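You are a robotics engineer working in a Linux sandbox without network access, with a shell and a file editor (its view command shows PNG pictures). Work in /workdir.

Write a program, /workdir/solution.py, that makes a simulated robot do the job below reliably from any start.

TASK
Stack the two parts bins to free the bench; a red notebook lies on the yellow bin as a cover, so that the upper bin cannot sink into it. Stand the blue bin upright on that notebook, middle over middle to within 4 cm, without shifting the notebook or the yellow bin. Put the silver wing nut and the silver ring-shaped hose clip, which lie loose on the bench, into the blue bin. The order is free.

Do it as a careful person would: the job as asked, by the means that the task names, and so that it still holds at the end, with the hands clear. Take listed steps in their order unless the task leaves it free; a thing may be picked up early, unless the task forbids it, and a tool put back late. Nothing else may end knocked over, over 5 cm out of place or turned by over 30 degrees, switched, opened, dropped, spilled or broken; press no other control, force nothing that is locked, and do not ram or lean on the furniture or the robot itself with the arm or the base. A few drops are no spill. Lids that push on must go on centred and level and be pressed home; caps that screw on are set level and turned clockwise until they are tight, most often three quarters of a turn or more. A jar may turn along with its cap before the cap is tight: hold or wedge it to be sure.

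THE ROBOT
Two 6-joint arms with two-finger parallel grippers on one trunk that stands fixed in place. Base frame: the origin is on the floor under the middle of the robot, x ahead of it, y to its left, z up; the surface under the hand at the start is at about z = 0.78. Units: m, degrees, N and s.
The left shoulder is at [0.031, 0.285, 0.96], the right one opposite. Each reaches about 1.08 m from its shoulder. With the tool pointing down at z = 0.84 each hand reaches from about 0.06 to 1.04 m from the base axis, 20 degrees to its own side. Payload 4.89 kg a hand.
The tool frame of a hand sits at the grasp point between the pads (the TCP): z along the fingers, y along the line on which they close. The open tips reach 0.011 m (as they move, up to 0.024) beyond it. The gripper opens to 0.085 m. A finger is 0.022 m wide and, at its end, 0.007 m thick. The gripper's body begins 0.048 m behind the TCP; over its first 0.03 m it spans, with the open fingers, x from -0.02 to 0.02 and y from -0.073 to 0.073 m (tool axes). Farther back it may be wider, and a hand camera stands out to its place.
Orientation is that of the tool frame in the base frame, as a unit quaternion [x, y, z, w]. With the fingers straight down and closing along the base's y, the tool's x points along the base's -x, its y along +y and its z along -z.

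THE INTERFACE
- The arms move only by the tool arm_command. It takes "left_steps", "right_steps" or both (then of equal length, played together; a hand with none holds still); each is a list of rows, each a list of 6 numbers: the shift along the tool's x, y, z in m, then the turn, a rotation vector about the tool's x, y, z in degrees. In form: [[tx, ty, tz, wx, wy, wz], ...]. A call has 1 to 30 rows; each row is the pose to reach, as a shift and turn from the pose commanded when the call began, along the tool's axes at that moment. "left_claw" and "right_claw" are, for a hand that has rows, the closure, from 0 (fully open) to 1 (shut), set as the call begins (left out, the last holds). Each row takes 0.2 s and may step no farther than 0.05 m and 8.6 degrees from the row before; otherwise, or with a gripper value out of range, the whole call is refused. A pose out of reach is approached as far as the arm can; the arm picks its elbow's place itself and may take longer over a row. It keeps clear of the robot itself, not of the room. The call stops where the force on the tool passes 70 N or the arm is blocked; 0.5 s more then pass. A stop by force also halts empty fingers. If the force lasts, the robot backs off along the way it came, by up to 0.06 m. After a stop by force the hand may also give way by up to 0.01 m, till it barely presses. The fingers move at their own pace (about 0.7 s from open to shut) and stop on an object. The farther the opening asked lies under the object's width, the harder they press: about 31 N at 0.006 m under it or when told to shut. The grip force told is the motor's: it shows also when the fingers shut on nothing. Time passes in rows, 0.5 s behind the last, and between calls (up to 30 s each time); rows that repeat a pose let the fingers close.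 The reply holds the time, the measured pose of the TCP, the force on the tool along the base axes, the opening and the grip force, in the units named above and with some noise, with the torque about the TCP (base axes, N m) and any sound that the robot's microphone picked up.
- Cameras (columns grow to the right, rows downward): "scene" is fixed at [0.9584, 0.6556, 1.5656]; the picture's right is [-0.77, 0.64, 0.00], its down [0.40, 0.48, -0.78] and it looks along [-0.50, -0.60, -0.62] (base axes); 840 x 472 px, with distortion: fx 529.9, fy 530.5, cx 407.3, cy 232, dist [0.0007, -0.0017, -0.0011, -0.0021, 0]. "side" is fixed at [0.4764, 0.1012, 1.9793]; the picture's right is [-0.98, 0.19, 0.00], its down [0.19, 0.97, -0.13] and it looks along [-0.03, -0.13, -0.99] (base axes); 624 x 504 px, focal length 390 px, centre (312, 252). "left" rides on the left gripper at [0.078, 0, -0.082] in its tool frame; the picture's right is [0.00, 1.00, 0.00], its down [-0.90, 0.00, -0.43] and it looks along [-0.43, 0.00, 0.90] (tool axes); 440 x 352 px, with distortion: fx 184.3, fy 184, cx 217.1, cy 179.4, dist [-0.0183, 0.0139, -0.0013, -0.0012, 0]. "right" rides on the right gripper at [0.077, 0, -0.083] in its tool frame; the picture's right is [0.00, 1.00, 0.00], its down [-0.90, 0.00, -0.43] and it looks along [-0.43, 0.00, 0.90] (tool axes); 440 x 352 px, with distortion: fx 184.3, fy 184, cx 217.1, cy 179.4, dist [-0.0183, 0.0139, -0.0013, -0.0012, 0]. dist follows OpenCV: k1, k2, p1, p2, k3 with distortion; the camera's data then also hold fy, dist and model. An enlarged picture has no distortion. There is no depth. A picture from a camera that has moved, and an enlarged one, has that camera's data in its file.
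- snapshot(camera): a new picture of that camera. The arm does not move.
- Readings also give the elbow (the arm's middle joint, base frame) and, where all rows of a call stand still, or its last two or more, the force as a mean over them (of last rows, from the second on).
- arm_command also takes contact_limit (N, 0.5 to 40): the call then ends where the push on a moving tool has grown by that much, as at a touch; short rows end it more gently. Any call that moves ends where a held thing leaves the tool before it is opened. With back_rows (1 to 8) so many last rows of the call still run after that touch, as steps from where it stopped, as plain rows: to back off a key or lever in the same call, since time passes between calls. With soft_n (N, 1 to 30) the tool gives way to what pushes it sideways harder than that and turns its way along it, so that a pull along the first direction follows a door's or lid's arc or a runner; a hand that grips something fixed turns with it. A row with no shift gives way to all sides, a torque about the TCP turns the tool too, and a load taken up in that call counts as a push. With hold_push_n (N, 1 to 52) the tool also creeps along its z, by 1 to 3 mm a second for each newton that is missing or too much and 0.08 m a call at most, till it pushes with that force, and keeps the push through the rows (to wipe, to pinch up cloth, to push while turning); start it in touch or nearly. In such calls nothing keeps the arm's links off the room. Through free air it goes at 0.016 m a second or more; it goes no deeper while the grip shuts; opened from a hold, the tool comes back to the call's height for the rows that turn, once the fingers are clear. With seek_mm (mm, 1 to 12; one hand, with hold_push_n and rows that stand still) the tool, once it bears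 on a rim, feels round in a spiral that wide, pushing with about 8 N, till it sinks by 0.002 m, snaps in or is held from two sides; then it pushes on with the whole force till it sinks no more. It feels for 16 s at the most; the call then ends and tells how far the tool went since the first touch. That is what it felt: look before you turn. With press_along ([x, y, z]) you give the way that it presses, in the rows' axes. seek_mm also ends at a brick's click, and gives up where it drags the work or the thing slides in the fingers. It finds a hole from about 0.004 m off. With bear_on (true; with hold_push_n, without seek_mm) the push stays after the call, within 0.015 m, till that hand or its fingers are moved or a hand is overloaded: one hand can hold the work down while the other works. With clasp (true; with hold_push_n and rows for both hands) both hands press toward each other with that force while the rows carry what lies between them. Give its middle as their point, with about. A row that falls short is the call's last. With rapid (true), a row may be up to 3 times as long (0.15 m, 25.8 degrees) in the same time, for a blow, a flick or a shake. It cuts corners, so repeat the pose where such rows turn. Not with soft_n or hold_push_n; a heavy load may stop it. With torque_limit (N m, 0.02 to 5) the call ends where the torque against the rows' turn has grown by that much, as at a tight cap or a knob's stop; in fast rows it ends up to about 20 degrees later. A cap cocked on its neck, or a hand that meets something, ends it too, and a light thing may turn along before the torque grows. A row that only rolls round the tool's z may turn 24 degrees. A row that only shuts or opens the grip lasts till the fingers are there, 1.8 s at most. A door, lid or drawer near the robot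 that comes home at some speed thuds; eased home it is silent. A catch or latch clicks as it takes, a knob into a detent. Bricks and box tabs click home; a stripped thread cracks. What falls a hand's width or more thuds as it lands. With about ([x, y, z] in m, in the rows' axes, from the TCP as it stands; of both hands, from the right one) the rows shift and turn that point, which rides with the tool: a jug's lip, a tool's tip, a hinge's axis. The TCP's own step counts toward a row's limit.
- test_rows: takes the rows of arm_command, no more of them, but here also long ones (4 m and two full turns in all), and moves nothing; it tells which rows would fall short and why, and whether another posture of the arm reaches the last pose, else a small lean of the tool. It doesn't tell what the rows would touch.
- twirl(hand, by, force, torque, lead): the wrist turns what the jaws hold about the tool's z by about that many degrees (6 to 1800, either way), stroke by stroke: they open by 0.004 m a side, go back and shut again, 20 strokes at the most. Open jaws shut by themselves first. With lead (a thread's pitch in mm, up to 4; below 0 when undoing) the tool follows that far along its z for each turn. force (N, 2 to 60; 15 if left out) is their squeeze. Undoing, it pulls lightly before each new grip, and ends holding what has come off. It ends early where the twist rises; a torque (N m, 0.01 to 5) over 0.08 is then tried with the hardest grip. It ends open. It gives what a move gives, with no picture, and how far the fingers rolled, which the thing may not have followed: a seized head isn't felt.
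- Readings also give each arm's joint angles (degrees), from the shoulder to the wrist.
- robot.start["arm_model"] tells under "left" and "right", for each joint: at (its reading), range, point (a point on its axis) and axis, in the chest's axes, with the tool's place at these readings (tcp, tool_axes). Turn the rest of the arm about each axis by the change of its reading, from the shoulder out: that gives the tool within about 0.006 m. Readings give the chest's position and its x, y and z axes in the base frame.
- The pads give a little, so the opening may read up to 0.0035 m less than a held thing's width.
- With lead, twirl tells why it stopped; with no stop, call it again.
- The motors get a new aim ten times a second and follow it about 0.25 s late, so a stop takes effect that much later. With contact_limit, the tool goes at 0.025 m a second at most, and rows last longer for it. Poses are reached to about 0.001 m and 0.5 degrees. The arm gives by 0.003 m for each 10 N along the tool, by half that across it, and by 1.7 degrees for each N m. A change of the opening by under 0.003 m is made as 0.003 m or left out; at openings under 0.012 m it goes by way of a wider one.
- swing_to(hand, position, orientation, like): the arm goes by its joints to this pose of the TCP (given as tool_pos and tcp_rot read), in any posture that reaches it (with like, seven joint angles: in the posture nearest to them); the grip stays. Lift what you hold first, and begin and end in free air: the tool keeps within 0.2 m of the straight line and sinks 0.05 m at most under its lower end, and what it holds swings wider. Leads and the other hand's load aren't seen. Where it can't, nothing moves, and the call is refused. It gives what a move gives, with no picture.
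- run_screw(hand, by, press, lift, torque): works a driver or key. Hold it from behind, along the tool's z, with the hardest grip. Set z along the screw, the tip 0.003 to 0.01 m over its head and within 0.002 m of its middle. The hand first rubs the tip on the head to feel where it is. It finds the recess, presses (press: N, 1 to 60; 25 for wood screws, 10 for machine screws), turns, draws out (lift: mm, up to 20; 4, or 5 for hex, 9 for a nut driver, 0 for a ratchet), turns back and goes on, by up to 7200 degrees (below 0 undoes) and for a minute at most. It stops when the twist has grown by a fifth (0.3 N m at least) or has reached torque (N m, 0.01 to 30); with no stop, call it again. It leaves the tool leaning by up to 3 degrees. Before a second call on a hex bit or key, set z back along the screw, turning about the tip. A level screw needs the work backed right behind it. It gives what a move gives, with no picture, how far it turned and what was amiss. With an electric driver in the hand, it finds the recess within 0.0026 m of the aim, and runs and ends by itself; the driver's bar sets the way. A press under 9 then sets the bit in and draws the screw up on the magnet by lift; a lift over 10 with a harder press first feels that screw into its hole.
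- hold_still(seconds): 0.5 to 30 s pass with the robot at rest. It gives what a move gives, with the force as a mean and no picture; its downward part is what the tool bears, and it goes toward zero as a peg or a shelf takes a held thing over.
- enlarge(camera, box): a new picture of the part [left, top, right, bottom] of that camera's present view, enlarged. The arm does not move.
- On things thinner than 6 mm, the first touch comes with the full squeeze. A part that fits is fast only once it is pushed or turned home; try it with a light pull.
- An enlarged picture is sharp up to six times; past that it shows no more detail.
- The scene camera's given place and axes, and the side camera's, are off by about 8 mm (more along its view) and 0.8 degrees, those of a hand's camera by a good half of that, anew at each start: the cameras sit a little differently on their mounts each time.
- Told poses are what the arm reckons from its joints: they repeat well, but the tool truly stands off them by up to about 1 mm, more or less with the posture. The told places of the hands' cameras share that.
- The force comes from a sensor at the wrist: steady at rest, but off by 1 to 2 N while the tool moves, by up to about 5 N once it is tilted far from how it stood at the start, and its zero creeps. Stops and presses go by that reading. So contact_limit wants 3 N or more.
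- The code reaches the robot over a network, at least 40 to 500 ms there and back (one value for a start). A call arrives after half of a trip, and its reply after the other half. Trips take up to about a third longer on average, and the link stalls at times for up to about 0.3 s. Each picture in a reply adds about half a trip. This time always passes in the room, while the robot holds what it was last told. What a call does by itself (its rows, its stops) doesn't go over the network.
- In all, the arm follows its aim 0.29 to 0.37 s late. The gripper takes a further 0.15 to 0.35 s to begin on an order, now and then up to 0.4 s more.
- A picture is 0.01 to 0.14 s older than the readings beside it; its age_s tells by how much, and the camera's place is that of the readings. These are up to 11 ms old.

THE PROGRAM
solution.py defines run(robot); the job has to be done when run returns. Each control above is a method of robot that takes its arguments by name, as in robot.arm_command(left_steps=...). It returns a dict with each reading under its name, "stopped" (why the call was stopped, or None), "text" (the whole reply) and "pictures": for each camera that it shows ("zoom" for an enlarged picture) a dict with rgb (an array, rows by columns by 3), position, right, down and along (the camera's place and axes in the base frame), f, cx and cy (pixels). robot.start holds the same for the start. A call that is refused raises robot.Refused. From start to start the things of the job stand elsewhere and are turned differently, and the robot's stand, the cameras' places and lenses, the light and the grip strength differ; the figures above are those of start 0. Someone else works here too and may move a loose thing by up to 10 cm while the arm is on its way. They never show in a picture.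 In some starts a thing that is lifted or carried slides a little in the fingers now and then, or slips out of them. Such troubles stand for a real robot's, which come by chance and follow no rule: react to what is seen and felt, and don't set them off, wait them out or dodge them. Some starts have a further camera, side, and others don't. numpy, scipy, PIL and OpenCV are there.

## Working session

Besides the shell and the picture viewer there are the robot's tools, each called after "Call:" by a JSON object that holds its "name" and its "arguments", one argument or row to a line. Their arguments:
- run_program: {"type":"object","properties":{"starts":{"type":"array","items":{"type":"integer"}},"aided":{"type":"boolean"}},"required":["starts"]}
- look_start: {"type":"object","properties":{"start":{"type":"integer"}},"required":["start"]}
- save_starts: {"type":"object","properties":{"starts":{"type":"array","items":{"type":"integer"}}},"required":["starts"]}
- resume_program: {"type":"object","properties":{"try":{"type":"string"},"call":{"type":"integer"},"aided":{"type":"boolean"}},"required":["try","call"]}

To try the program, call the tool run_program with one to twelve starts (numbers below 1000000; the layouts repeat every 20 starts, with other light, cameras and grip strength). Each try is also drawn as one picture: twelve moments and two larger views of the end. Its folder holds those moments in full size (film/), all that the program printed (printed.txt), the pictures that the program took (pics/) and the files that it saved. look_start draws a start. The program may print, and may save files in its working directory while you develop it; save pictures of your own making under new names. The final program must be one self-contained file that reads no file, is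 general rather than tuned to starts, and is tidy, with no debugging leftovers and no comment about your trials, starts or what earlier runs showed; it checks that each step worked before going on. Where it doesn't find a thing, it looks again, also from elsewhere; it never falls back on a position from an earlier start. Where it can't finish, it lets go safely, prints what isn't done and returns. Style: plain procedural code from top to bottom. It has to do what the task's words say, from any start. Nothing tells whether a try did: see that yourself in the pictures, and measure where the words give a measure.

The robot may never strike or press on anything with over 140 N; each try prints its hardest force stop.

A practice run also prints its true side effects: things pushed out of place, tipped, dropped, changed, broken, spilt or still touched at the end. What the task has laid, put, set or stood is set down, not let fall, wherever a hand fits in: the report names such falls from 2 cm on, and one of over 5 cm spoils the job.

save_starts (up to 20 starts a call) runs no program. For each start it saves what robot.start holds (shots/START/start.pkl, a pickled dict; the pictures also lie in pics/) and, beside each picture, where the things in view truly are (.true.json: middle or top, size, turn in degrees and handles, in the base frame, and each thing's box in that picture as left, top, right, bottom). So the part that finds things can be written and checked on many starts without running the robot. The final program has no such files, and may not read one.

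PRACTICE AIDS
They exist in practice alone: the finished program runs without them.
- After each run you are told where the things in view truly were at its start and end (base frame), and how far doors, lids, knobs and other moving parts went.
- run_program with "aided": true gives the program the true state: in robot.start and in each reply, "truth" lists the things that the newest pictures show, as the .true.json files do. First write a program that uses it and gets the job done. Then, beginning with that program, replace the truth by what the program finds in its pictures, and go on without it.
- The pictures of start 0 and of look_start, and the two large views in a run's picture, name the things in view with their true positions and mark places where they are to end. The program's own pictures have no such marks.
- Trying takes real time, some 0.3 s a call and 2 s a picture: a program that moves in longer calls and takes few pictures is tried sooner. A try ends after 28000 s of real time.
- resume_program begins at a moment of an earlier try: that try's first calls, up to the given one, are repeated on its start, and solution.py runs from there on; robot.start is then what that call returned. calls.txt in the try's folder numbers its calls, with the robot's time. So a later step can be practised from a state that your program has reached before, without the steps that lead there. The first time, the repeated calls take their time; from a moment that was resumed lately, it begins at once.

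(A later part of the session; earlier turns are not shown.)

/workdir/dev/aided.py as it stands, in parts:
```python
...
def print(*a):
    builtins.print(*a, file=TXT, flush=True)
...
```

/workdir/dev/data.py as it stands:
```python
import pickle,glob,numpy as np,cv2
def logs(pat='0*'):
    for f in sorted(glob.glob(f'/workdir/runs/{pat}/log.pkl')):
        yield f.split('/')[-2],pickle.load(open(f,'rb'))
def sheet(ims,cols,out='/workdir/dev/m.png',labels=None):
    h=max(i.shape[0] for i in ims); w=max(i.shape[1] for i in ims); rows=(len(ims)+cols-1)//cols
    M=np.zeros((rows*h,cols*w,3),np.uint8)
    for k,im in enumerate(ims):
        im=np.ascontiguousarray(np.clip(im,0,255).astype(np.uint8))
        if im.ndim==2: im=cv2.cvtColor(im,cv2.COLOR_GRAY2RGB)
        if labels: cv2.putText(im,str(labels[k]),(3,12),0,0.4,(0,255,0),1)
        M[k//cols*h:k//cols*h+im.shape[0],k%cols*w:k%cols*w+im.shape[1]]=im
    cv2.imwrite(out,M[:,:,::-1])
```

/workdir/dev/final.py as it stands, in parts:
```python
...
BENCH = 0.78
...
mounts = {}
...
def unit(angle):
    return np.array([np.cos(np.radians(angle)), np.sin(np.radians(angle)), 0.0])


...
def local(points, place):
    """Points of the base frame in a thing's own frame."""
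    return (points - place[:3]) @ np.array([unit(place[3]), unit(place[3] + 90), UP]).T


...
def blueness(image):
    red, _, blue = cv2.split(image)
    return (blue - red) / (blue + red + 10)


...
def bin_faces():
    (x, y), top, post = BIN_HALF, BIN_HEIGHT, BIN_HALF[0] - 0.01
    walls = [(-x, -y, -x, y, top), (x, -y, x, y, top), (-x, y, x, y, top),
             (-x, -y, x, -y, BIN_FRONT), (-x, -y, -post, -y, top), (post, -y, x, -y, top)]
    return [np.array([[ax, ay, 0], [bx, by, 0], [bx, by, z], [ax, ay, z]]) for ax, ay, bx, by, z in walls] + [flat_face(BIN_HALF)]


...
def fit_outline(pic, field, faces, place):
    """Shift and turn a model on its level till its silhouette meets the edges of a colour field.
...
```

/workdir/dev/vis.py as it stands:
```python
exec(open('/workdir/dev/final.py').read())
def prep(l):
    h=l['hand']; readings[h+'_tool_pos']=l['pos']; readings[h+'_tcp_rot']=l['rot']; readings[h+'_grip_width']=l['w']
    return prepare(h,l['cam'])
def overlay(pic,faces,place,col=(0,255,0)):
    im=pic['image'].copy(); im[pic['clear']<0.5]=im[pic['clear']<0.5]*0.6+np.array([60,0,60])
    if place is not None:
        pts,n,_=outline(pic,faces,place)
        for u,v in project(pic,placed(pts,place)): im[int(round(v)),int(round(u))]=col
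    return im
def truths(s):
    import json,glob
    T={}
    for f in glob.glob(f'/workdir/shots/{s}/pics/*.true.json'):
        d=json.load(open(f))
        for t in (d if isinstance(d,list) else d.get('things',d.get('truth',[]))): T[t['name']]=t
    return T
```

View /workdir/dev/m.png

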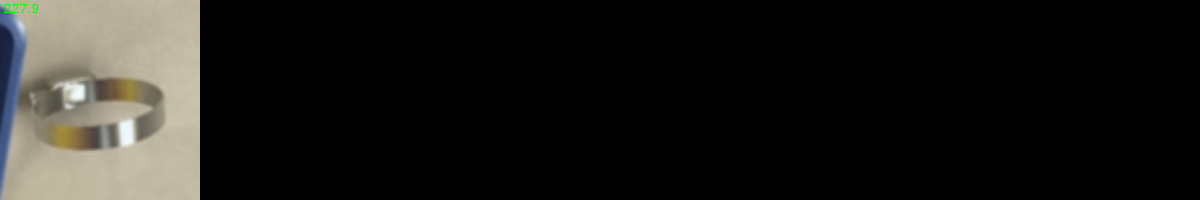

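```bash
cd /workdir/dev; cat > t20.py <<'E'
from data import *
exec(open('vis.py').read())
ims=[];labs=[]
for name,L in logs('015*'):
    mounts.clear(); out=[]
    for l in L:
        if 'dist' not in l['cam']: continue
        pic=prep(l); t=l['truth'].get('bin of washers')
        if 'hover_over_wall' in l['tag']:
            T=np.r_[t['centre'][:2],BENCH,t['yaw']]; r,sc=fit_outline(pic,blueness(pic['image']),bin_faces(),T)
            camdir=(pic['axes'][2]@unit(T[3]+90))
            out.append((np.round(1000*local(r[:3],T)[:2],1).tolist(),round(sc,2),'to back' if camdir>0 else 'to front'))
            if name.endswith('t3'): ims.append(cv2.resize(overlay(pic,bin_faces(),T),None,fx=1.5,fy=1.5)); labs.append(name)
    print(name,out,np.round(mounts['right']['change']*1000,1))
sheet(ims,2,labels=labs)
E
python3 t20.py
```

```text
015_start12 [([4.0, -7.3], np.float64(0.91), 'to back'), ([2.8, -9.5], np.float64(0.82), 'to back')] [ -4.3  -1.9 -14.2   0.7   0.2  -1.1]
015_start3 [([5.3, -11.9], np.float64(0.96), 'to back'), ([6.4, 2.8], np.float64(0.35), 'to back')] [ -2.1  -8.2 -10.5  -0.8  -0.5 -22.5]
015_start5 [([-0.5, 0.1], np.float64(0.96), 'to front'), ([-1.6, -3.7], np.float64(0.76), 'to front')] [ 1.6  0.4 -0.8  0.5 -1.3 -5.9]
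015_start6 [([-0.1, 2.1], np.float64(0.86), 'to back'), ([1.6, -0.3], np.float64(0.82), 'to back')] [-4.7  1.6 -3.1  0.6  1.7  1.4]
015_start7 [([6.0, -5.4], np.float64(0.91), 'to back'), ([4.7, -4.3], np.float64(0.72), 'to back')] [-3.4  2.  -6.1  0.1 -0.4 -0.8]
015_start9 [([-1.9, -1.0], np.float64(0.93), 'to front'), ([0.1, -0.2], np.float64(0.92), 'to front')] [ 4.7  3.1 -1.9  0.5 -0.7  0.2]
```

View /workdir/dev/m.png

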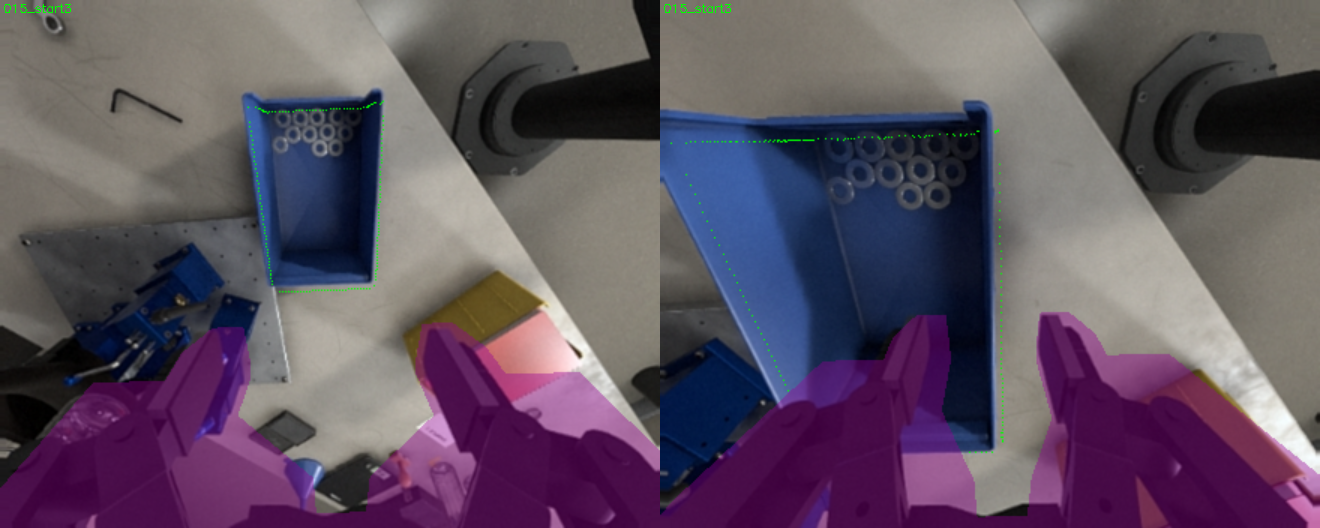

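```bash
cd /workdir && ls dev && wc -l dev/p*.py && cat dev/p0_head.py dev/p1_motion.py
```

```text
S.pkl
aided.py
ba.py
base.py
build.sh
c1.pkl
c2.pkl
data.py
final.py
logs.sh
m.png
m2.png
mont.py
nutset.pkl
p0_head.py
p1_motion.py
p2_vision.py
p3_parts.py
p4_job.py
p4_old.py
rect.py
sc0.png
sc1.png
sc2.png
sc3.png
shim.py
sum.sh
summ.py
t1.py
t10.py
t11.py
t12.py
t13.py
t14.py
t15.py
t16.py
t17.py
t18.py
t19.py
t2.py
t20.py
t3.py
t4.py
t5.py
t6.py
t7.py
t8.py
t9.py
vis.py
x_drop.py
x_probe.py
  160 dev/p0_head.py
   92 dev/p1_motion.py
  219 dev/p2_vision.py
  147 dev/p3_parts.py
  375 dev/p4_job.py
  361 dev/p4_old.py
 1354 total
"""Stand the blue bin on the notebook that covers the yellow bin, then put the wing nut and the hose clip into it.

Lengths are in m, angles in degrees, positions in the base frame.  The place of a thing is (x, y, z of its foot, yaw).
A hand's attitude is (yaw, pitch): at (0, 0) the fingers point down and the camera is on the robot's side; a negative
pitch leans the wrist toward the camera's side.  Everything is found with the two hand cameras.
"""
import cv2
import numpy as np
from scipy import ndimage
from scipy.optimize import least_squares
from scipy.spatial.transform import Rotation

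UP = np.array([0.0, 0.0, 1.0])
FINGERS_DOWN = Rotation.from_quat([0, 1, 0, 0])
SIDE = {"left": 1, "right": -1}
OTHER = {"left": "right", "right": "left"}
ARM_BASE = {hand: np.array([0.06, 0.42 * side, 0.96]) for hand, side in SIDE.items()}
PARKED = {hand: np.array([0.45, 0.45 * side, 1.2]) for hand, side in SIDE.items()}
CAMERA_PLACE = np.array([0.077, 0.0, -0.082])
OPEN = 0.085
WRIST_RANGE = 165

BENCH = 0.78
BIN_HALF = np.array([0.075, 0.1175])
BIN_HEIGHT = 0.125
BIN_FRONT = 0.065
BIN_FLOOR = 0.004
BOOK_HALF = np.array([0.075, 0.105])
BOOK_TOP = BENCH + BIN_HEIGHT + 0.013
STACK_TOP = BOOK_TOP + BIN_HEIGHT
TRAVEL_HEIGHT = STACK_TOP + 0.055
WALL_OPENING = 0.05
WALL_GRIP = np.array([BIN_HALF[0] - 0.0015, -0.015, BIN_HEIGHT - 0.04])
BIN_SAG = 0.115
SPOTS = {"wing nut": 0.042, "hose clip": -0.02}
ATTEMPTS = 12

readings = {}
mounts = {}


# ---------------------------------------------------------------- geometry

def unit(angle):
    return np.array([np.cos(np.radians(angle)), np.sin(np.radians(angle)), 0.0])


def heading(vector):
    return np.degrees(np.arctan2(vector[1], vector[0]))


def wrap(angle, about=0.0, period=360.0):
    return about + (angle - about + period / 2) % period - period / 2


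def at_height(point, z):
    return np.array([point[0], point[1], z])


def on_level(place, z):
    return np.array([place[0], place[1], z, place[3]])


def apart(a, b):
    return float(np.hypot(a[0] - b[0], a[1] - b[1]))


def placed(points, place):
    """Points of a thing's own frame in the base frame."""
    return points @ np.array([unit(place[3]), unit(place[3] + 90), UP]) + place[:3]


def local(points, place):
    """Points of the base frame in a thing's own frame."""
    return (points - place[:3]) @ np.array([unit(place[3]), unit(place[3] + 90), UP]).T


def disc(radius, z, count=16):
    return np.array([radius * unit(angle) + z * UP for angle in np.arange(count) * 360 / count])


def block(xs, ys, zs):
    return np.array([[x, y, z] for x in xs for y in ys for z in zs])


def gap_to(points, box):
    """Each point's distance from a box that stands on the bench, given as (place, half sizes, top); negative inside."""
    place, half, top = box
    beyond = np.c_[np.abs(local(points, place)[:, :2]) - half, points[:, 2] - top]
    return np.linalg.norm(np.maximum(beyond, 0), axis=1) + np.minimum(beyond.max(1), 0)


# ---------------------------------------------------------------- the arm and the hand

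def attitude(yaw, pitch=0.0, roll=0.0):
    return Rotation.from_euler("ZYX", [yaw, pitch, roll], degrees=True) * FINGERS_DOWN


def tool_pose(hand):
    return np.array(readings[hand + "_tool_pos"], float), Rotation.from_quat(readings[hand + "_tcp_rot"])


def grip_width(hand):
    return readings[hand + "_grip_width"]


def neutral_yaw(hand, point):
    """The yaw in the middle of the wrist's range when the hand is at the point."""
    aside = np.degrees(np.arcsin(0.127 / apart(point, ARM_BASE[hand])))
    return heading(point - ARM_BASE[hand]) + SIDE[hand] * aside


def wrist_twist(hand, point, yaw):
    return abs(wrap(yaw - neutral_yaw(hand, point)))


def wrist_joints(hand, point, turn):
    """The three corners of the wrist, from the hand to the end of the forearm."""
    along = turn.apply(UP)
    first = point - 0.242 * along
    across = unit(neutral_yaw(hand, first) + 90)
    ahead = np.cross(along, across)
    second = first - 0.1 * ahead / np.linalg.norm(ahead)
    return np.array([first, second, second + 0.127 * SIDE[hand] * across])


def in_reach(hand, point, turn):
    return np.linalg.norm(wrist_joints(hand, point, turn)[2] - ARM_BASE[hand]) < 0.797


def finger_reach(opening):
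    """How far the finger tips stand beyond the TCP."""
    return 0.024 - 8.7 * (opening / 2 - 0.004) ** 2


def hand_blocks(opening):
    """The gripper as convex blocks in the tool frame: pads, finger links with knuckles, and palm."""
    tip, half = finger_reach(opening), opening / 2
    knuckle = 0.064 + 0.13 * opening
    outlines = [(0.011, [(half, tip), (half + 0.008, tip), (half + 0.015, tip - 0.015), (half + 0.015, tip - 0.038),
                         (half, tip - 0.038)]),
                (0.018, [(half + 0.004, tip - 0.035), (half + 0.033, tip - 0.035), (knuckle, -0.055), (knuckle, -0.09),
                         (0.008, -0.07), (0.008, -0.052)]),
                (0.036, [(0.0, -0.066), (0.03, -0.066), (0.04, -0.085), (0.0, -0.085)])]
    return [np.array([[x, side * y, z] for x in (-depth, depth) for y, z in outline])
            for depth, outline in outlines for side in (1, -1)]


def hand_surface(opening):
    """Points on the gripper, its camera and the wrist's barrel, in the tool frame."""
    camera = block(np.linspace(-0.06, 0.103, 7), (-0.022, 0.022), (-0.07, -0.122))
    return np.vstack(hand_blocks(opening) + [camera] + [disc(0.042, z) for z in (-0.075, -0.13, -0.18, -0.24)])


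def clearance(hand, point, turn, surface, boxes):
    """The least gap between the hand or wrist and any of the boxes."""
    points, joints = turn.apply(surface) + point, wrist_joints(hand, point, turn)
    return min(min(gap_to(points, box).min(), gap_to(joints, box).min() - 0.06) for box in boxes)


# ---------------------------------------------------------------- moving

def command(robot, hand, rows, opening=None, **limits):
    order = {hand + "_steps": [[float(value) for value in row] for row in rows]}
    if opening is not None:
        order[hand + "_claw"] = float(np.clip(1 - opening / OPEN, 0, 1))
    readings.update(robot.arm_command(**order, **limits))
    return readings["stopped"]


def set_fingers(robot, hand, opening):
    command(robot, hand, np.zeros((2, 6)), opening)
    return grip_width(hand)


def holds_something(robot, hand):
    return set_fingers(robot, hand, 0) > 0.0015


def felt_torque(robot, hand):
    """The torque about the line on which the fingers close, with the hand at rest."""
    command(robot, hand, np.zeros((3, 6)))
    return tool_pose(hand)[1].apply([0, 1, 0]) @ readings[hand + "_torque"]


def move(robot, hand, point, angles=None, opening=None, step=0.045, pivot=(0, 0, 0), **limits):
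    """Move the tool to the point and attitude, easing in and out; tells whether it got there.

    The pivot, a point of the tool frame, goes in a straight line.
    """
    position, turn = tool_pose(hand)
    first = (turn * FINGERS_DOWN).as_euler("ZYX", degrees=True)
    first[0] = wrap(first[0], neutral_yaw(hand, position))
    last = first if angles is None else np.array([wrap(angles[0], neutral_yaw(hand, point)), angles[1], 0])
    start, end = position + turn.apply(pivot), point + attitude(*last).apply(pivot)
    swing = np.abs(last - first).sum()
    least = max((np.linalg.norm(end - start) + np.radians(swing) * np.linalg.norm(pivot)) / step, swing / 7.5, 0.1)
    legs = int(np.ceil(least / 20))
    count = int(np.ceil(1.25 * least / legs))
    speeds = np.minimum(np.minimum(np.arange(1, count + 1), np.arange(count, 0, -1)), max(1, count / 5))
    for leg in range(legs):
        position, turn = tool_pose(hand)
        rows = []
        for share in (leg + np.cumsum(speeds) / speeds.sum()) / legs:
            aim_turn = attitude(*(first + share * (last - first)))
            aim = start + share * (end - start) - aim_turn.apply(pivot)
            rows.append(np.r_[turn.inv().apply(aim - position), (turn.inv() * aim_turn).as_rotvec(degrees=True)])
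        if command(robot, hand, rows, opening, **limits):
            return False
        allowed = 0.004 + 0.03 * np.linalg.norm(aim - position)
        position, turn = tool_pose(hand)
        if np.linalg.norm(aim - position) > allowed or np.degrees((turn.inv() * aim_turn).magnitude()) > 3:
            return False
    return True


def rise(robot, hand, z=TRAVEL_HEIGHT, **options):
    position = tool_pose(hand)[0]
    return position[2] > z - 0.005 or move(robot, hand, at_height(position, z), **options)


def back_off(robot, hand, distance, **options):
    position, turn = tool_pose(hand)
    return move(robot, hand, position - distance * turn.apply(UP), **options)


def park(robot, hand):
    if np.linalg.norm(tool_pose(hand)[0] - PARKED[hand]) > 0.01:
        rise(robot, hand)
        move(robot, hand, PARKED[hand], (0, 0), OPEN)


def travel(robot, hand, point, angles, opening):
    """Take an empty hand to the point over the top of everything, with the other hand out of the way."""
    park(robot, OTHER[hand])
    rise(robot, hand)
    return (move(robot, hand, at_height(point, max(point[2], TRAVEL_HEIGHT)), angles, opening)
            and (point[2] >= TRAVEL_HEIGHT or move(robot, hand, point, angles)))


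def let_go(robot, hand, by):
    """Open the fingers by so much and draw the hand straight up."""
    set_fingers(robot, hand, grip_width(hand) + by)
    rise(robot, hand, step=0.025)


def put_down(robot, hand, by):
    """Lower what the hand holds till it rests on something, and leave it there."""
    move(robot, hand, at_height(tool_pose(hand)[0], BENCH + 0.015), contact_limit=5)
    let_go(robot, hand, by)
```

```bash
cd /workdir && cat dev/p2_vision.py
```

```text
# ---------------------------------------------------------------- pictures

def project(pic, points):
    seen = (np.asarray(points) - pic["position"]) @ pic["axes"].T
    return seen[..., :2] / np.maximum(seen[..., 2:], 0.005) * pic["focal"] + pic["centre"]


def on_plane(pic, pixels, z):
    flat = (np.asarray(pixels, float) - pic["centre"]) / pic["focal"]
    rays = flat @ pic["axes"][:2] + pic["axes"][2]
    return pic["position"] + rays * (z - pic["position"][2]) / np.minimum(rays[..., 2:], -1e-3)


def sample(field, pixels):
    return ndimage.map_coordinates(field, [pixels[..., 1], pixels[..., 0]], order=1, cval=0.0)


def paint(canvas, pixels, value=1):
    hull = cv2.convexHull(np.clip(np.round(pixels * 16), -1e6, 1e6).astype(np.int32))
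    cv2.fillConvexPoly(canvas, hull, value, cv2.LINE_8, 4)


def remounted(pic, change):
    """The same picture with its camera shifted (m) and turned (rad) along its own axes."""
    return dict(pic, position=pic["position"] + change[:3] @ pic["axes"],
                axes=Rotation.from_rotvec(change[3:]).as_matrix() @ pic["axes"])


def hide(pic, blocks):
    """Mark what these convex blocks cover in the picture as not seen."""
    hidden = np.zeros(pic["clear"].shape, np.uint8)
    for points in blocks:
        paint(hidden, project(pic, points))
    pic["clear"] *= 1 - cv2.dilate(hidden, np.ones((9, 9), np.uint8))
    return pic


def prepare(hand, raw):
    """A hand camera's picture without distortion, with the corrected camera pose and a mask of what the hand leaves clear."""
    image = np.asarray(raw["rgb"], np.float32)
    focal = np.array([raw["f"], raw.get("fy", raw["f"])], float)
    centre = np.array([raw["cx"], raw["cy"]], float) - 0.5
    if "dist" in raw:
        matrix = np.array([[focal[0], 0, centre[0]], [0, focal[1], centre[1]], [0, 0, 1]])
        maps = cv2.initUndistortRectifyMap(matrix, np.array(raw["dist"], float), None, matrix, image.shape[1::-1],
                                           cv2.CV_32FC1)
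        image = cv2.remap(image, *maps, cv2.INTER_CUBIC, borderMode=cv2.BORDER_REPLICATE).clip(0, 255)
    pic = {"image": image, "focal": focal, "centre": centre, "clear": np.ones(image.shape[:2], np.float32),
           "position": np.array(raw["position"], float), "axes": np.array([raw["right"], raw["down"], raw["along"]], float)}
    mount = mounts.setdefault(hand, {"change": np.zeros(6), "views": []})
    position, turn = tool_pose(hand)
    if "dist" in raw and grip_width(hand) > OPEN - 0.001:
        mount["views"].append(dict(pic, position=turn.inv().apply(pic["position"] - position),
                                   axes=turn.inv().apply(pic["axes"])))
        mount["change"] = calibrate(mount["views"][-8:])
    return hide(remounted(pic, mount["change"]), [turn.apply(points) + position for points in hand_blocks(grip_width(hand))])


def nearest_fall(field, pixels, normals, reach):
    """Along each normal, the place where the field falls most steeply, and the size of that fall."""
    steps = np.arange(-reach - 1.5, reach + 1.6, 0.5)
    profile = sample(field, pixels[:, None] + steps[None, :, None] * normals[:, None])
    fall = profile[:, :-4] - profile[:, 4:]
    rows, best = np.arange(len(fall)), fall[:, 1:-1].argmax(1) + 1
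    before, peak, after = fall[rows, best - 1], fall[rows, best], fall[rows, best + 1]
    offset = steps[best + 2] + np.clip(0.25 * (after - before) / np.maximum(2 * peak - before - after, 1e-6), -0.5, 0.5)
    return pixels + offset[:, None] * normals, peak


def edge_points(start, end, count):
    return start + np.linspace(0.06, 0.94, count)[:, None] * (np.asarray(end) - start)


def calibrate(views):
    """How a hand camera truly sits on its mount, from where it sees the edges of the open finger pads."""
    view = dict(views[0], position=np.mean([v["position"] for v in views], 0), axes=np.mean([v["axes"] for v in views], 0))
    dark = -np.log(np.mean([v["image"].mean(2) / v["image"].mean() for v in views], 0) + 0.2)
    points, normals = [], []
    for side in (1, -1):
        y, tip = side * OPEN / 2, finger_reach(OPEN)
        for end in ([0.011, y, tip], [-0.011, y, tip - 0.034]):
            line = edge_points(np.array([-0.011, y, tip]), end, 20)
            along = project(view, line[-1]) - project(view, line[0])
            normal = np.array([along[1], -along[0]]) / np.linalg.norm(along)
            points.append(line)
            normals.append(np.tile(-side * np.sign(normal[0]) * normal, (len(line), 1)))
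    points, normals = np.vstack(points), np.vstack(normals)
    shifts = np.mgrid[-12:13, -12:13, -12:13].reshape(3, -1).T * 0.0012
    pixels = project(view, points[::3] - (shifts @ view["axes"])[:, None])
    falls = sample(dark, pixels - 1.5 * normals[::3]) - sample(dark, pixels + 1.5 * normals[::3])
    change = np.r_[shifts[np.sqrt(falls.clip(0, 1)).mean(1).argmax()], 0, 0, 0]
    spread = np.array([0.005] * 3 + [0.005] * 3)
    for reach in (3, 2, 2):
        found, fall = nearest_fall(dark, project(remounted(view, change), points), normals, reach)
        weight = np.clip(fall / 0.2, 0, 1)
        change = least_squares(lambda c: np.r_[weight * ((project(remounted(view, c), points) - found) * normals).sum(1),
                                               1.5 * c / spread], change, loss="soft_l1", x_scale=spread).x
    return change


# ---------------------------------------------------------------- finding the notebook and the blue bin

def blueness(image):
    red, _, blue = cv2.split(image)
    return (blue - red) / (blue + red + 10)


def redness(image):
    red, green, blue = cv2.split(image)
    return (red - green - np.abs(green - blue)) / (red + green + 10)


def bin_faces():
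    (x, y), top, post = BIN_HALF, BIN_HEIGHT, BIN_HALF[0] - 0.01
    walls = [(-x, -y, -x, y, top), (x, -y, x, y, top), (-x, y, x, y, top),
             (-x, -y, x, -y, BIN_FRONT), (-x, -y, -post, -y, top), (post, -y, x, -y, top)]
    return [np.array([[ax, ay, 0], [bx, by, 0], [bx, by, z], [ax, ay, z]]) for ax, ay, bx, by, z in walls] + [flat_face(BIN_HALF)]


def flat_face(half):
    return np.array([[-1, -1, 0], [1, -1, 0], [1, 1, 0], [-1, 1, 0]]) * np.r_[half, 0]


def outline(pic, faces, place):
    """The model's points that lie on its visible silhouette, their outward normals, and the silhouette itself."""
    covered = np.zeros(pic["clear"].shape, np.float32)
    points, normals = [], []
    for face in faces:
        corners = project(pic, placed(face, place))
        paint(covered, corners)
        for k in range(len(face)):
            line = edge_points(face[k - 1], face[k], int(np.linalg.norm(face[k] - face[k - 1]) / 0.005) + 1)
            along = corners[k] - corners[k - 1]
            normal = np.array([along[1], -along[0]]) / (np.linalg.norm(along) + 1e-9)
            points += [line, line]
            normals += [np.tile(normal, (len(line), 1)), np.tile(-normal, (len(line), 1))]
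    points, normals = np.vstack(points), np.vstack(normals)
    pixels = project(pic, placed(points, place))
    keep = (sample(covered, pixels + 1.5 * normals) < 0.3) & (sample(covered, pixels - 2 * normals) > 0.7)
    for step in (-4, 4):
        keep &= sample(pic["clear"], pixels + step * normals) > 0.99
    return points[keep], normals[keep], covered * pic["clear"]


def fit_outline(pic, field, faces, place):
    """Shift and turn a model on its level till its silhouette meets the edges of a colour field.

    Gives the place and a score: the share of the silhouette's edge that is met, less the share of its area that lacks
    the colour.  Blur moves a colour's edge inward, so that inset (pixels) is fitted along.
    """
    inset = 0.0
    for reach in (12, 8, 5, 3, 2):
        points, normals, covered = outline(pic, faces, place)
        if len(points) < 25:
            return place, 0.0
        expected = project(pic, placed(points, place)) - inset * normals
        found, fall = nearest_fall(field.clip(-0.1, 0.4), expected, normals, reach)
        weight = np.clip(fall / 0.08, 0, 1)

        def stepped(step):
            return place + [step[0] / 1000, step[1] / 1000, 0, step[2]]

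        def misses(step):
            return ((project(pic, placed(points, stepped(step))) - found) * normals).sum(1) - step[3]

        step = least_squares(lambda s: np.r_[weight * misses(s), 0.05 * s[:3]], np.zeros(4), loss="cauchy",
                             f_scale=reach / 3, bounds=([-np.inf] * 3 + [-1], [np.inf] * 3 + [3])).x
        met = np.mean((np.abs(misses(step)) < 2) & (weight > 0.4))
        place, inset = stepped(step), step[3]
    return place, met - (covered * (field < 0.08)).sum() / covered.sum()


def rectangle_guesses(pic, field, half, z):
    """Where a level rectangle of the field's colour may lie at height z, as (x, y, yaw)."""
    cell = 0.008
    xs, ys = np.mgrid[0.15:1.1:cell, -0.95:0.95:cell]
    pixels = project(pic, np.dstack([xs, ys, np.full(xs.shape, z)]))
    votes = np.float32(sample(pic["clear"], pixels) * np.clip((sample(field, pixels) - 0.12) / 0.06, -1, 1))
    offsets = np.dstack([*np.mgrid[-22:23, -22:23] * cell, np.zeros((45, 45))])
    yaws, scores = np.arange(0, 180, 6), []
    for yaw in yaws:
        beyond = (np.abs(local(offsets, np.array([0, 0, 0, yaw]))[..., :2]) - half).max(2)
        inside, around = beyond < 0, (beyond > 0) & (beyond < 0.03)
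        scores.append(cv2.filter2D(votes, -1, np.float32(inside / inside.sum() - 0.5 * around / around.sum())))
    best, turn = np.max(scores, 0), np.argmax(scores, 0)
    peaks = zip(*np.nonzero((best == ndimage.maximum_filter(best, 7)) & (best > 0.3)))
    return [(xs[peak], ys[peak], yaws[turn[peak]]) for peak in sorted(peaks, key=lambda peak: -best[peak])[:4]]


def best_fit(pic, field, faces, guesses):
    """The place that fits best, starting from each guess; between equal fits the earlier guess wins."""
    best, least = None, 0.55
    for guess in guesses:
        place, score = fit_outline(pic, field, faces, np.array(guess, float))
        if score > least:
            best, least = place, score + 0.03
    return best


def spot_notebook(pic):
    field = redness(pic["image"])
    guesses = [(x, y, BOOK_TOP, yaw) for x, y, yaw in rectangle_guesses(pic, field, BOOK_HALF, BOOK_TOP)]
    return best_fit(pic, field, [flat_face(BOOK_HALF)], guesses)


def spot_bin(pic, level=BENCH, hints=()):
    """The blue bin standing at that level; its open front is on the side of its own -y."""
    field = blueness(pic["image"])
    guesses = [(x, y, level, yaw + turn) for x, y, yaw in rectangle_guesses(pic, field, BIN_HALF, level + 0.1)
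               for turn in (0, 180)]
    return best_fit(pic, field, bin_faces(), [*hints, *guesses])


def follow_bin(pic, place, slides=(0,)):
    """The blue bin, if it stands close to that place or has slid from it by about so much along its length."""
    guesses = [np.r_[placed([0, slide, 0], place), place[3]] for slide in slides]
    return best_fit(pic, blueness(pic["image"]), bin_faces(), guesses)
```

```bash
cd /workdir && cat dev/p3_parts.py
```

```text
# ---------------------------------------------------------------- finding the wing nut and the hose clip

def nut_pieces():
    """The wing nut as convex pieces with a shade each; its wings spread along x."""
    lens = np.vstack([disc(1, 0), disc(0.7, 1), disc(0.7, -1)])[:, [0, 2, 1]] * [0.0095, 0.001, 0.0036]
    wing = Rotation.from_euler("y", -49, degrees=True).apply(lens) + [0.0115, 0, 0.0117]
    foot, top = disc(0.0074, 0), disc(0.0061, 0.0087)
    hub = [(np.vstack([foot, top]), 85), (top, 160), (foot, 160), (disc(0.0038, 0.009), 0), (disc(0.0038, -0.0003), 0)]
    return hub + [(wing, 105), (wing * [-1, 1, 1], 105)]


def band_pieces():
    """The hose clip's band as convex pieces with a shade each."""
    rims = np.stack([disc(0.0205, z, 32) for z in (0.001, 0.0105)], 1)
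    return [(np.vstack([rims[k - 1], rims[k]]), 90) for k in range(32)]


def tipped(pieces, angle):
    """The pieces turned about x, lying on the level z = 0."""
    turn = Rotation.from_euler("x", angle, degrees=True)
    pieces = [(turn.apply(points - 0.005 * UP), shade) for points, shade in pieces]
    lowest = min(points[:, 2].min() for points, _ in pieces)
    return [(points - lowest * UP, shade) for points, shade in pieces]


# The ways a part can lie.  For a grip whose closing line is GRIP_ANGLES off the part's x, "costs" tell how poor it is
# and "openings" how wide the fingers come down; a sound grip closes to within "widths", with its tips at "tips".
GRIP_ANGLES = (0, 10, 30, 50, 60, 90)
UPRIGHT_NUT = {"name": "wing nut", "pieces": nut_pieces(), "yaws": range(0, 180, 15), "size": 0.024,
               "widths": (0.011, 0.0145), "tips": 0.0015,
               "costs": (6, 7, 10, 6, 2.5, 0), "openings": (0.058, 0.058, 0.056, 0.048, 0.04, 0.034)}
FALLEN_NUT = {"name": "wing nut", "pieces": tipped(nut_pieces(), 114), "yaws": range(0, 360, 15), "size": 0.024,
              "widths": (0.014, 0.02), "tips": -0.0005,
              "costs": (8, 9, 10, 6, 3, 0), "openings": (0.058, 0.058, 0.058, 0.055, 0.05, 0.044)}
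SIDELONG_NUT = dict(FALLEN_NUT, pieces=tipped(nut_pieces(), 90), tips=0.0005)
FLAT_CLIP = {"name": "hose clip", "pieces": band_pieces(), "yaws": (0,), "size": 0.028,
             "widths": (0.038, 0.045), "tips": 0.0015,
             "costs": (0, 0.2, 0.8, 3, 6, 3), "openings": (0.066, 0.066, 0.066, 0.072, 0.076, 0.074)}
LIES = (UPRIGHT_NUT, FALLEN_NUT, SIDELONG_NUT, FLAT_CLIP)
FAINT, LIKELY, SURE = 0.3, 0.40, 0.48


def edge_field(image, faint):
    """Edges as vectors at twice their angle, so that both polarities count alike; those above `faint` are about 1 long."""
    light = cv2.GaussianBlur(np.log(image + 20), (0, 0), 0.7)
    dx, dy = (cv2.Sobel(light, -1, *order, scale=1 / 8) for order in ((1, 0), (0, 1)))
    xx, yy, xy = (part if part.ndim == 2 else part.mean(2) for part in (dx * dx, dy * dy, dx * dy))
    return cv2.GaussianBlur(cv2.merge([xx - yy, 2 * xy]) / (xx + yy + faint ** 2)[..., None], (0, 0), 0.7)


def close_up(pic, point, scale, half):
    """The edges that a camera in the picture's place would see if aimed at the point, at `scale` pixels to the metre."""
    distance = np.linalg.norm(point - pic["position"])
    along = (point - pic["position"]) / distance
    right = np.cross(pic["axes"][1], along)
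    right /= np.linalg.norm(right)
    size = int(half * scale)
    view = {"position": pic["position"], "axes": np.array([right, np.cross(along, right), along]),
            "focal": scale * distance, "centre": np.array([size, size]), "scale": scale}
    flat = np.dstack(np.meshgrid(*[np.arange(-size, size + 1) / view["focal"]] * 2))
    pixels = np.float32(project(pic, pic["position"] + flat @ view["axes"][:2] + along))
    blur = 0.4 * np.sqrt(max((pic["focal"][0] / view["focal"]) ** 2 - 1, 0.01))
    image = cv2.remap(cv2.GaussianBlur(pic["image"], (0, 0), blur), pixels, None, cv2.INTER_CUBIC,
                      borderMode=cv2.BORDER_REPLICATE).clip(0, 255)
    view["edges"] = edge_field(image, 0.03) * cv2.remap(pic["clear"], pixels, None, cv2.INTER_LINEAR)[..., None]
    view["energy"] = (view["edges"] ** 2).sum(2)
    return view


def draw(view, pieces, place, size):
    """The model as the view would show it, in a square of that half size round the view's middle."""
    canvas = np.full((6 * size + 3, 6 * size + 3), 255, np.uint8)
    points = placed(np.vstack([points for points, _ in pieces]), place)
    ends = np.cumsum([len(points) for points, _ in pieces])[:-1]
    pixels = np.split((project(view, points) - view["centre"] + size) * 3 + 1, ends)
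    depths = [part.mean() for part in np.split(points @ view["axes"][2], ends)]
    for k in np.argsort(depths)[::-1]:
        paint(canvas, pixels[k], pieces[k][1])
    return np.float32(cv2.resize(canvas, (2 * size + 1,) * 2, interpolation=cv2.INTER_AREA))


def match(view, lie, point, yaw):
    """Where in the view a part with that yaw fits best, scored by the correlation of its edges with the view's."""
    size = int(lie["size"] * view["scale"])
    drawn = draw(view, lie["pieces"], np.r_[point, yaw], size)
    edges = edge_field(drawn, 0.04)
    margin = (2 * int(0.003 * view["scale"]) + 1,) * 2
    near = cv2.dilate(np.float32(drawn < 250), cv2.getStructuringElement(cv2.MORPH_ELLIPSE, margin))
    own = (edges ** 2).sum()
    energy = cv2.matchTemplate(view["energy"], near, cv2.TM_CCORR).clip(0)
    scores = cv2.matchTemplate(view["edges"], edges, cv2.TM_CCORR) / np.sqrt(own * (energy + 0.1 * own))
    _, score, _, corner = cv2.minMaxLoc(scores)
    return {"lie": lie, "place": np.r_[on_plane(view, np.add(corner, size), point[2]), yaw], "score": score}


def best_of(parts):
    return max(parts, key=lambda part: part["score"], default=None)


def screw_yaw(view, centre):
    """The direction of the hose clip's screw: its housing is the spot outside the band that has the most edges."""
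    housing = block(np.linspace(-0.007, 0.007, 8), (-0.0225, -0.024, -0.0255), (0.011,))
    return max(range(0, 360, 5),
               key=lambda yaw: sample(view["energy"], project(view, placed(housing, np.r_[centre, yaw]))).sum())


def refine(pic, part, reach):
    """The part as a fine fit finds it within reach of where it is thought to lie."""
    lie, centre = part["lie"], part["place"][:3]
    view = close_up(pic, centre, 2200, lie["size"] + reach)
    if lie is FLAT_CLIP:
        part = match(view, lie, centre, 0)
        part["place"][3] = screw_yaw(view, part["place"][:3])
        return part
    for step in (8, 4, 2):
        part = best_of(match(view, lie, centre, part["place"][3] + turn) for turn in (-step, 0, step))
    return part


def fit_parts(pic, point, reach, lies):
    """The parts of these lies that may be within reach of the point: a rough search, then a fine fit of what is promising."""
    views = {size: close_up(pic, point, 1000, size + reach) for size in {lie["size"] for lie in lies}}
    rough = [best_of(match(views[lie["size"]], lie, point, yaw) for yaw in lie["yaws"]) for lie in lies]
    return [refine(pic, part, 0.003) for part in rough if part["score"] > 0.35]


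def busy_spots(pic, level):
    """The points of that level where the picture has edges of many directions close together."""
    edges = edge_field(pic["image"], 0.05) * pic["clear"][..., None]
    middle = on_plane(pic, np.array(pic["clear"].shape[::-1]) / 2, level)
    scale = pic["focal"][0] / np.linalg.norm(middle - pic["position"])
    busy = (cv2.GaussianBlur(np.linalg.norm(edges, axis=2), (0, 0), 0.005 * scale)
            - np.linalg.norm(cv2.GaussianBlur(edges, (0, 0), 0.005 * scale), axis=2))
    peaks = zip(*np.nonzero((busy == ndimage.maximum_filter(busy, 2 * int(0.012 * scale) + 1)) & (busy > 0.06)))
    return [at_height(on_plane(pic, peak[::-1], level + 0.008), level)
            for peak in sorted(peaks, key=lambda peak: -busy[peak])[:16]]


def distinct(parts):
    """The parts from the best down, without those that lie on a better one."""
    kept = []
    for part in sorted(parts, key=lambda part: -part["score"]):
        if all(apart(part["place"], other["place"]) > 0.025 for other in kept):
            kept.append(part)
    return kept
```

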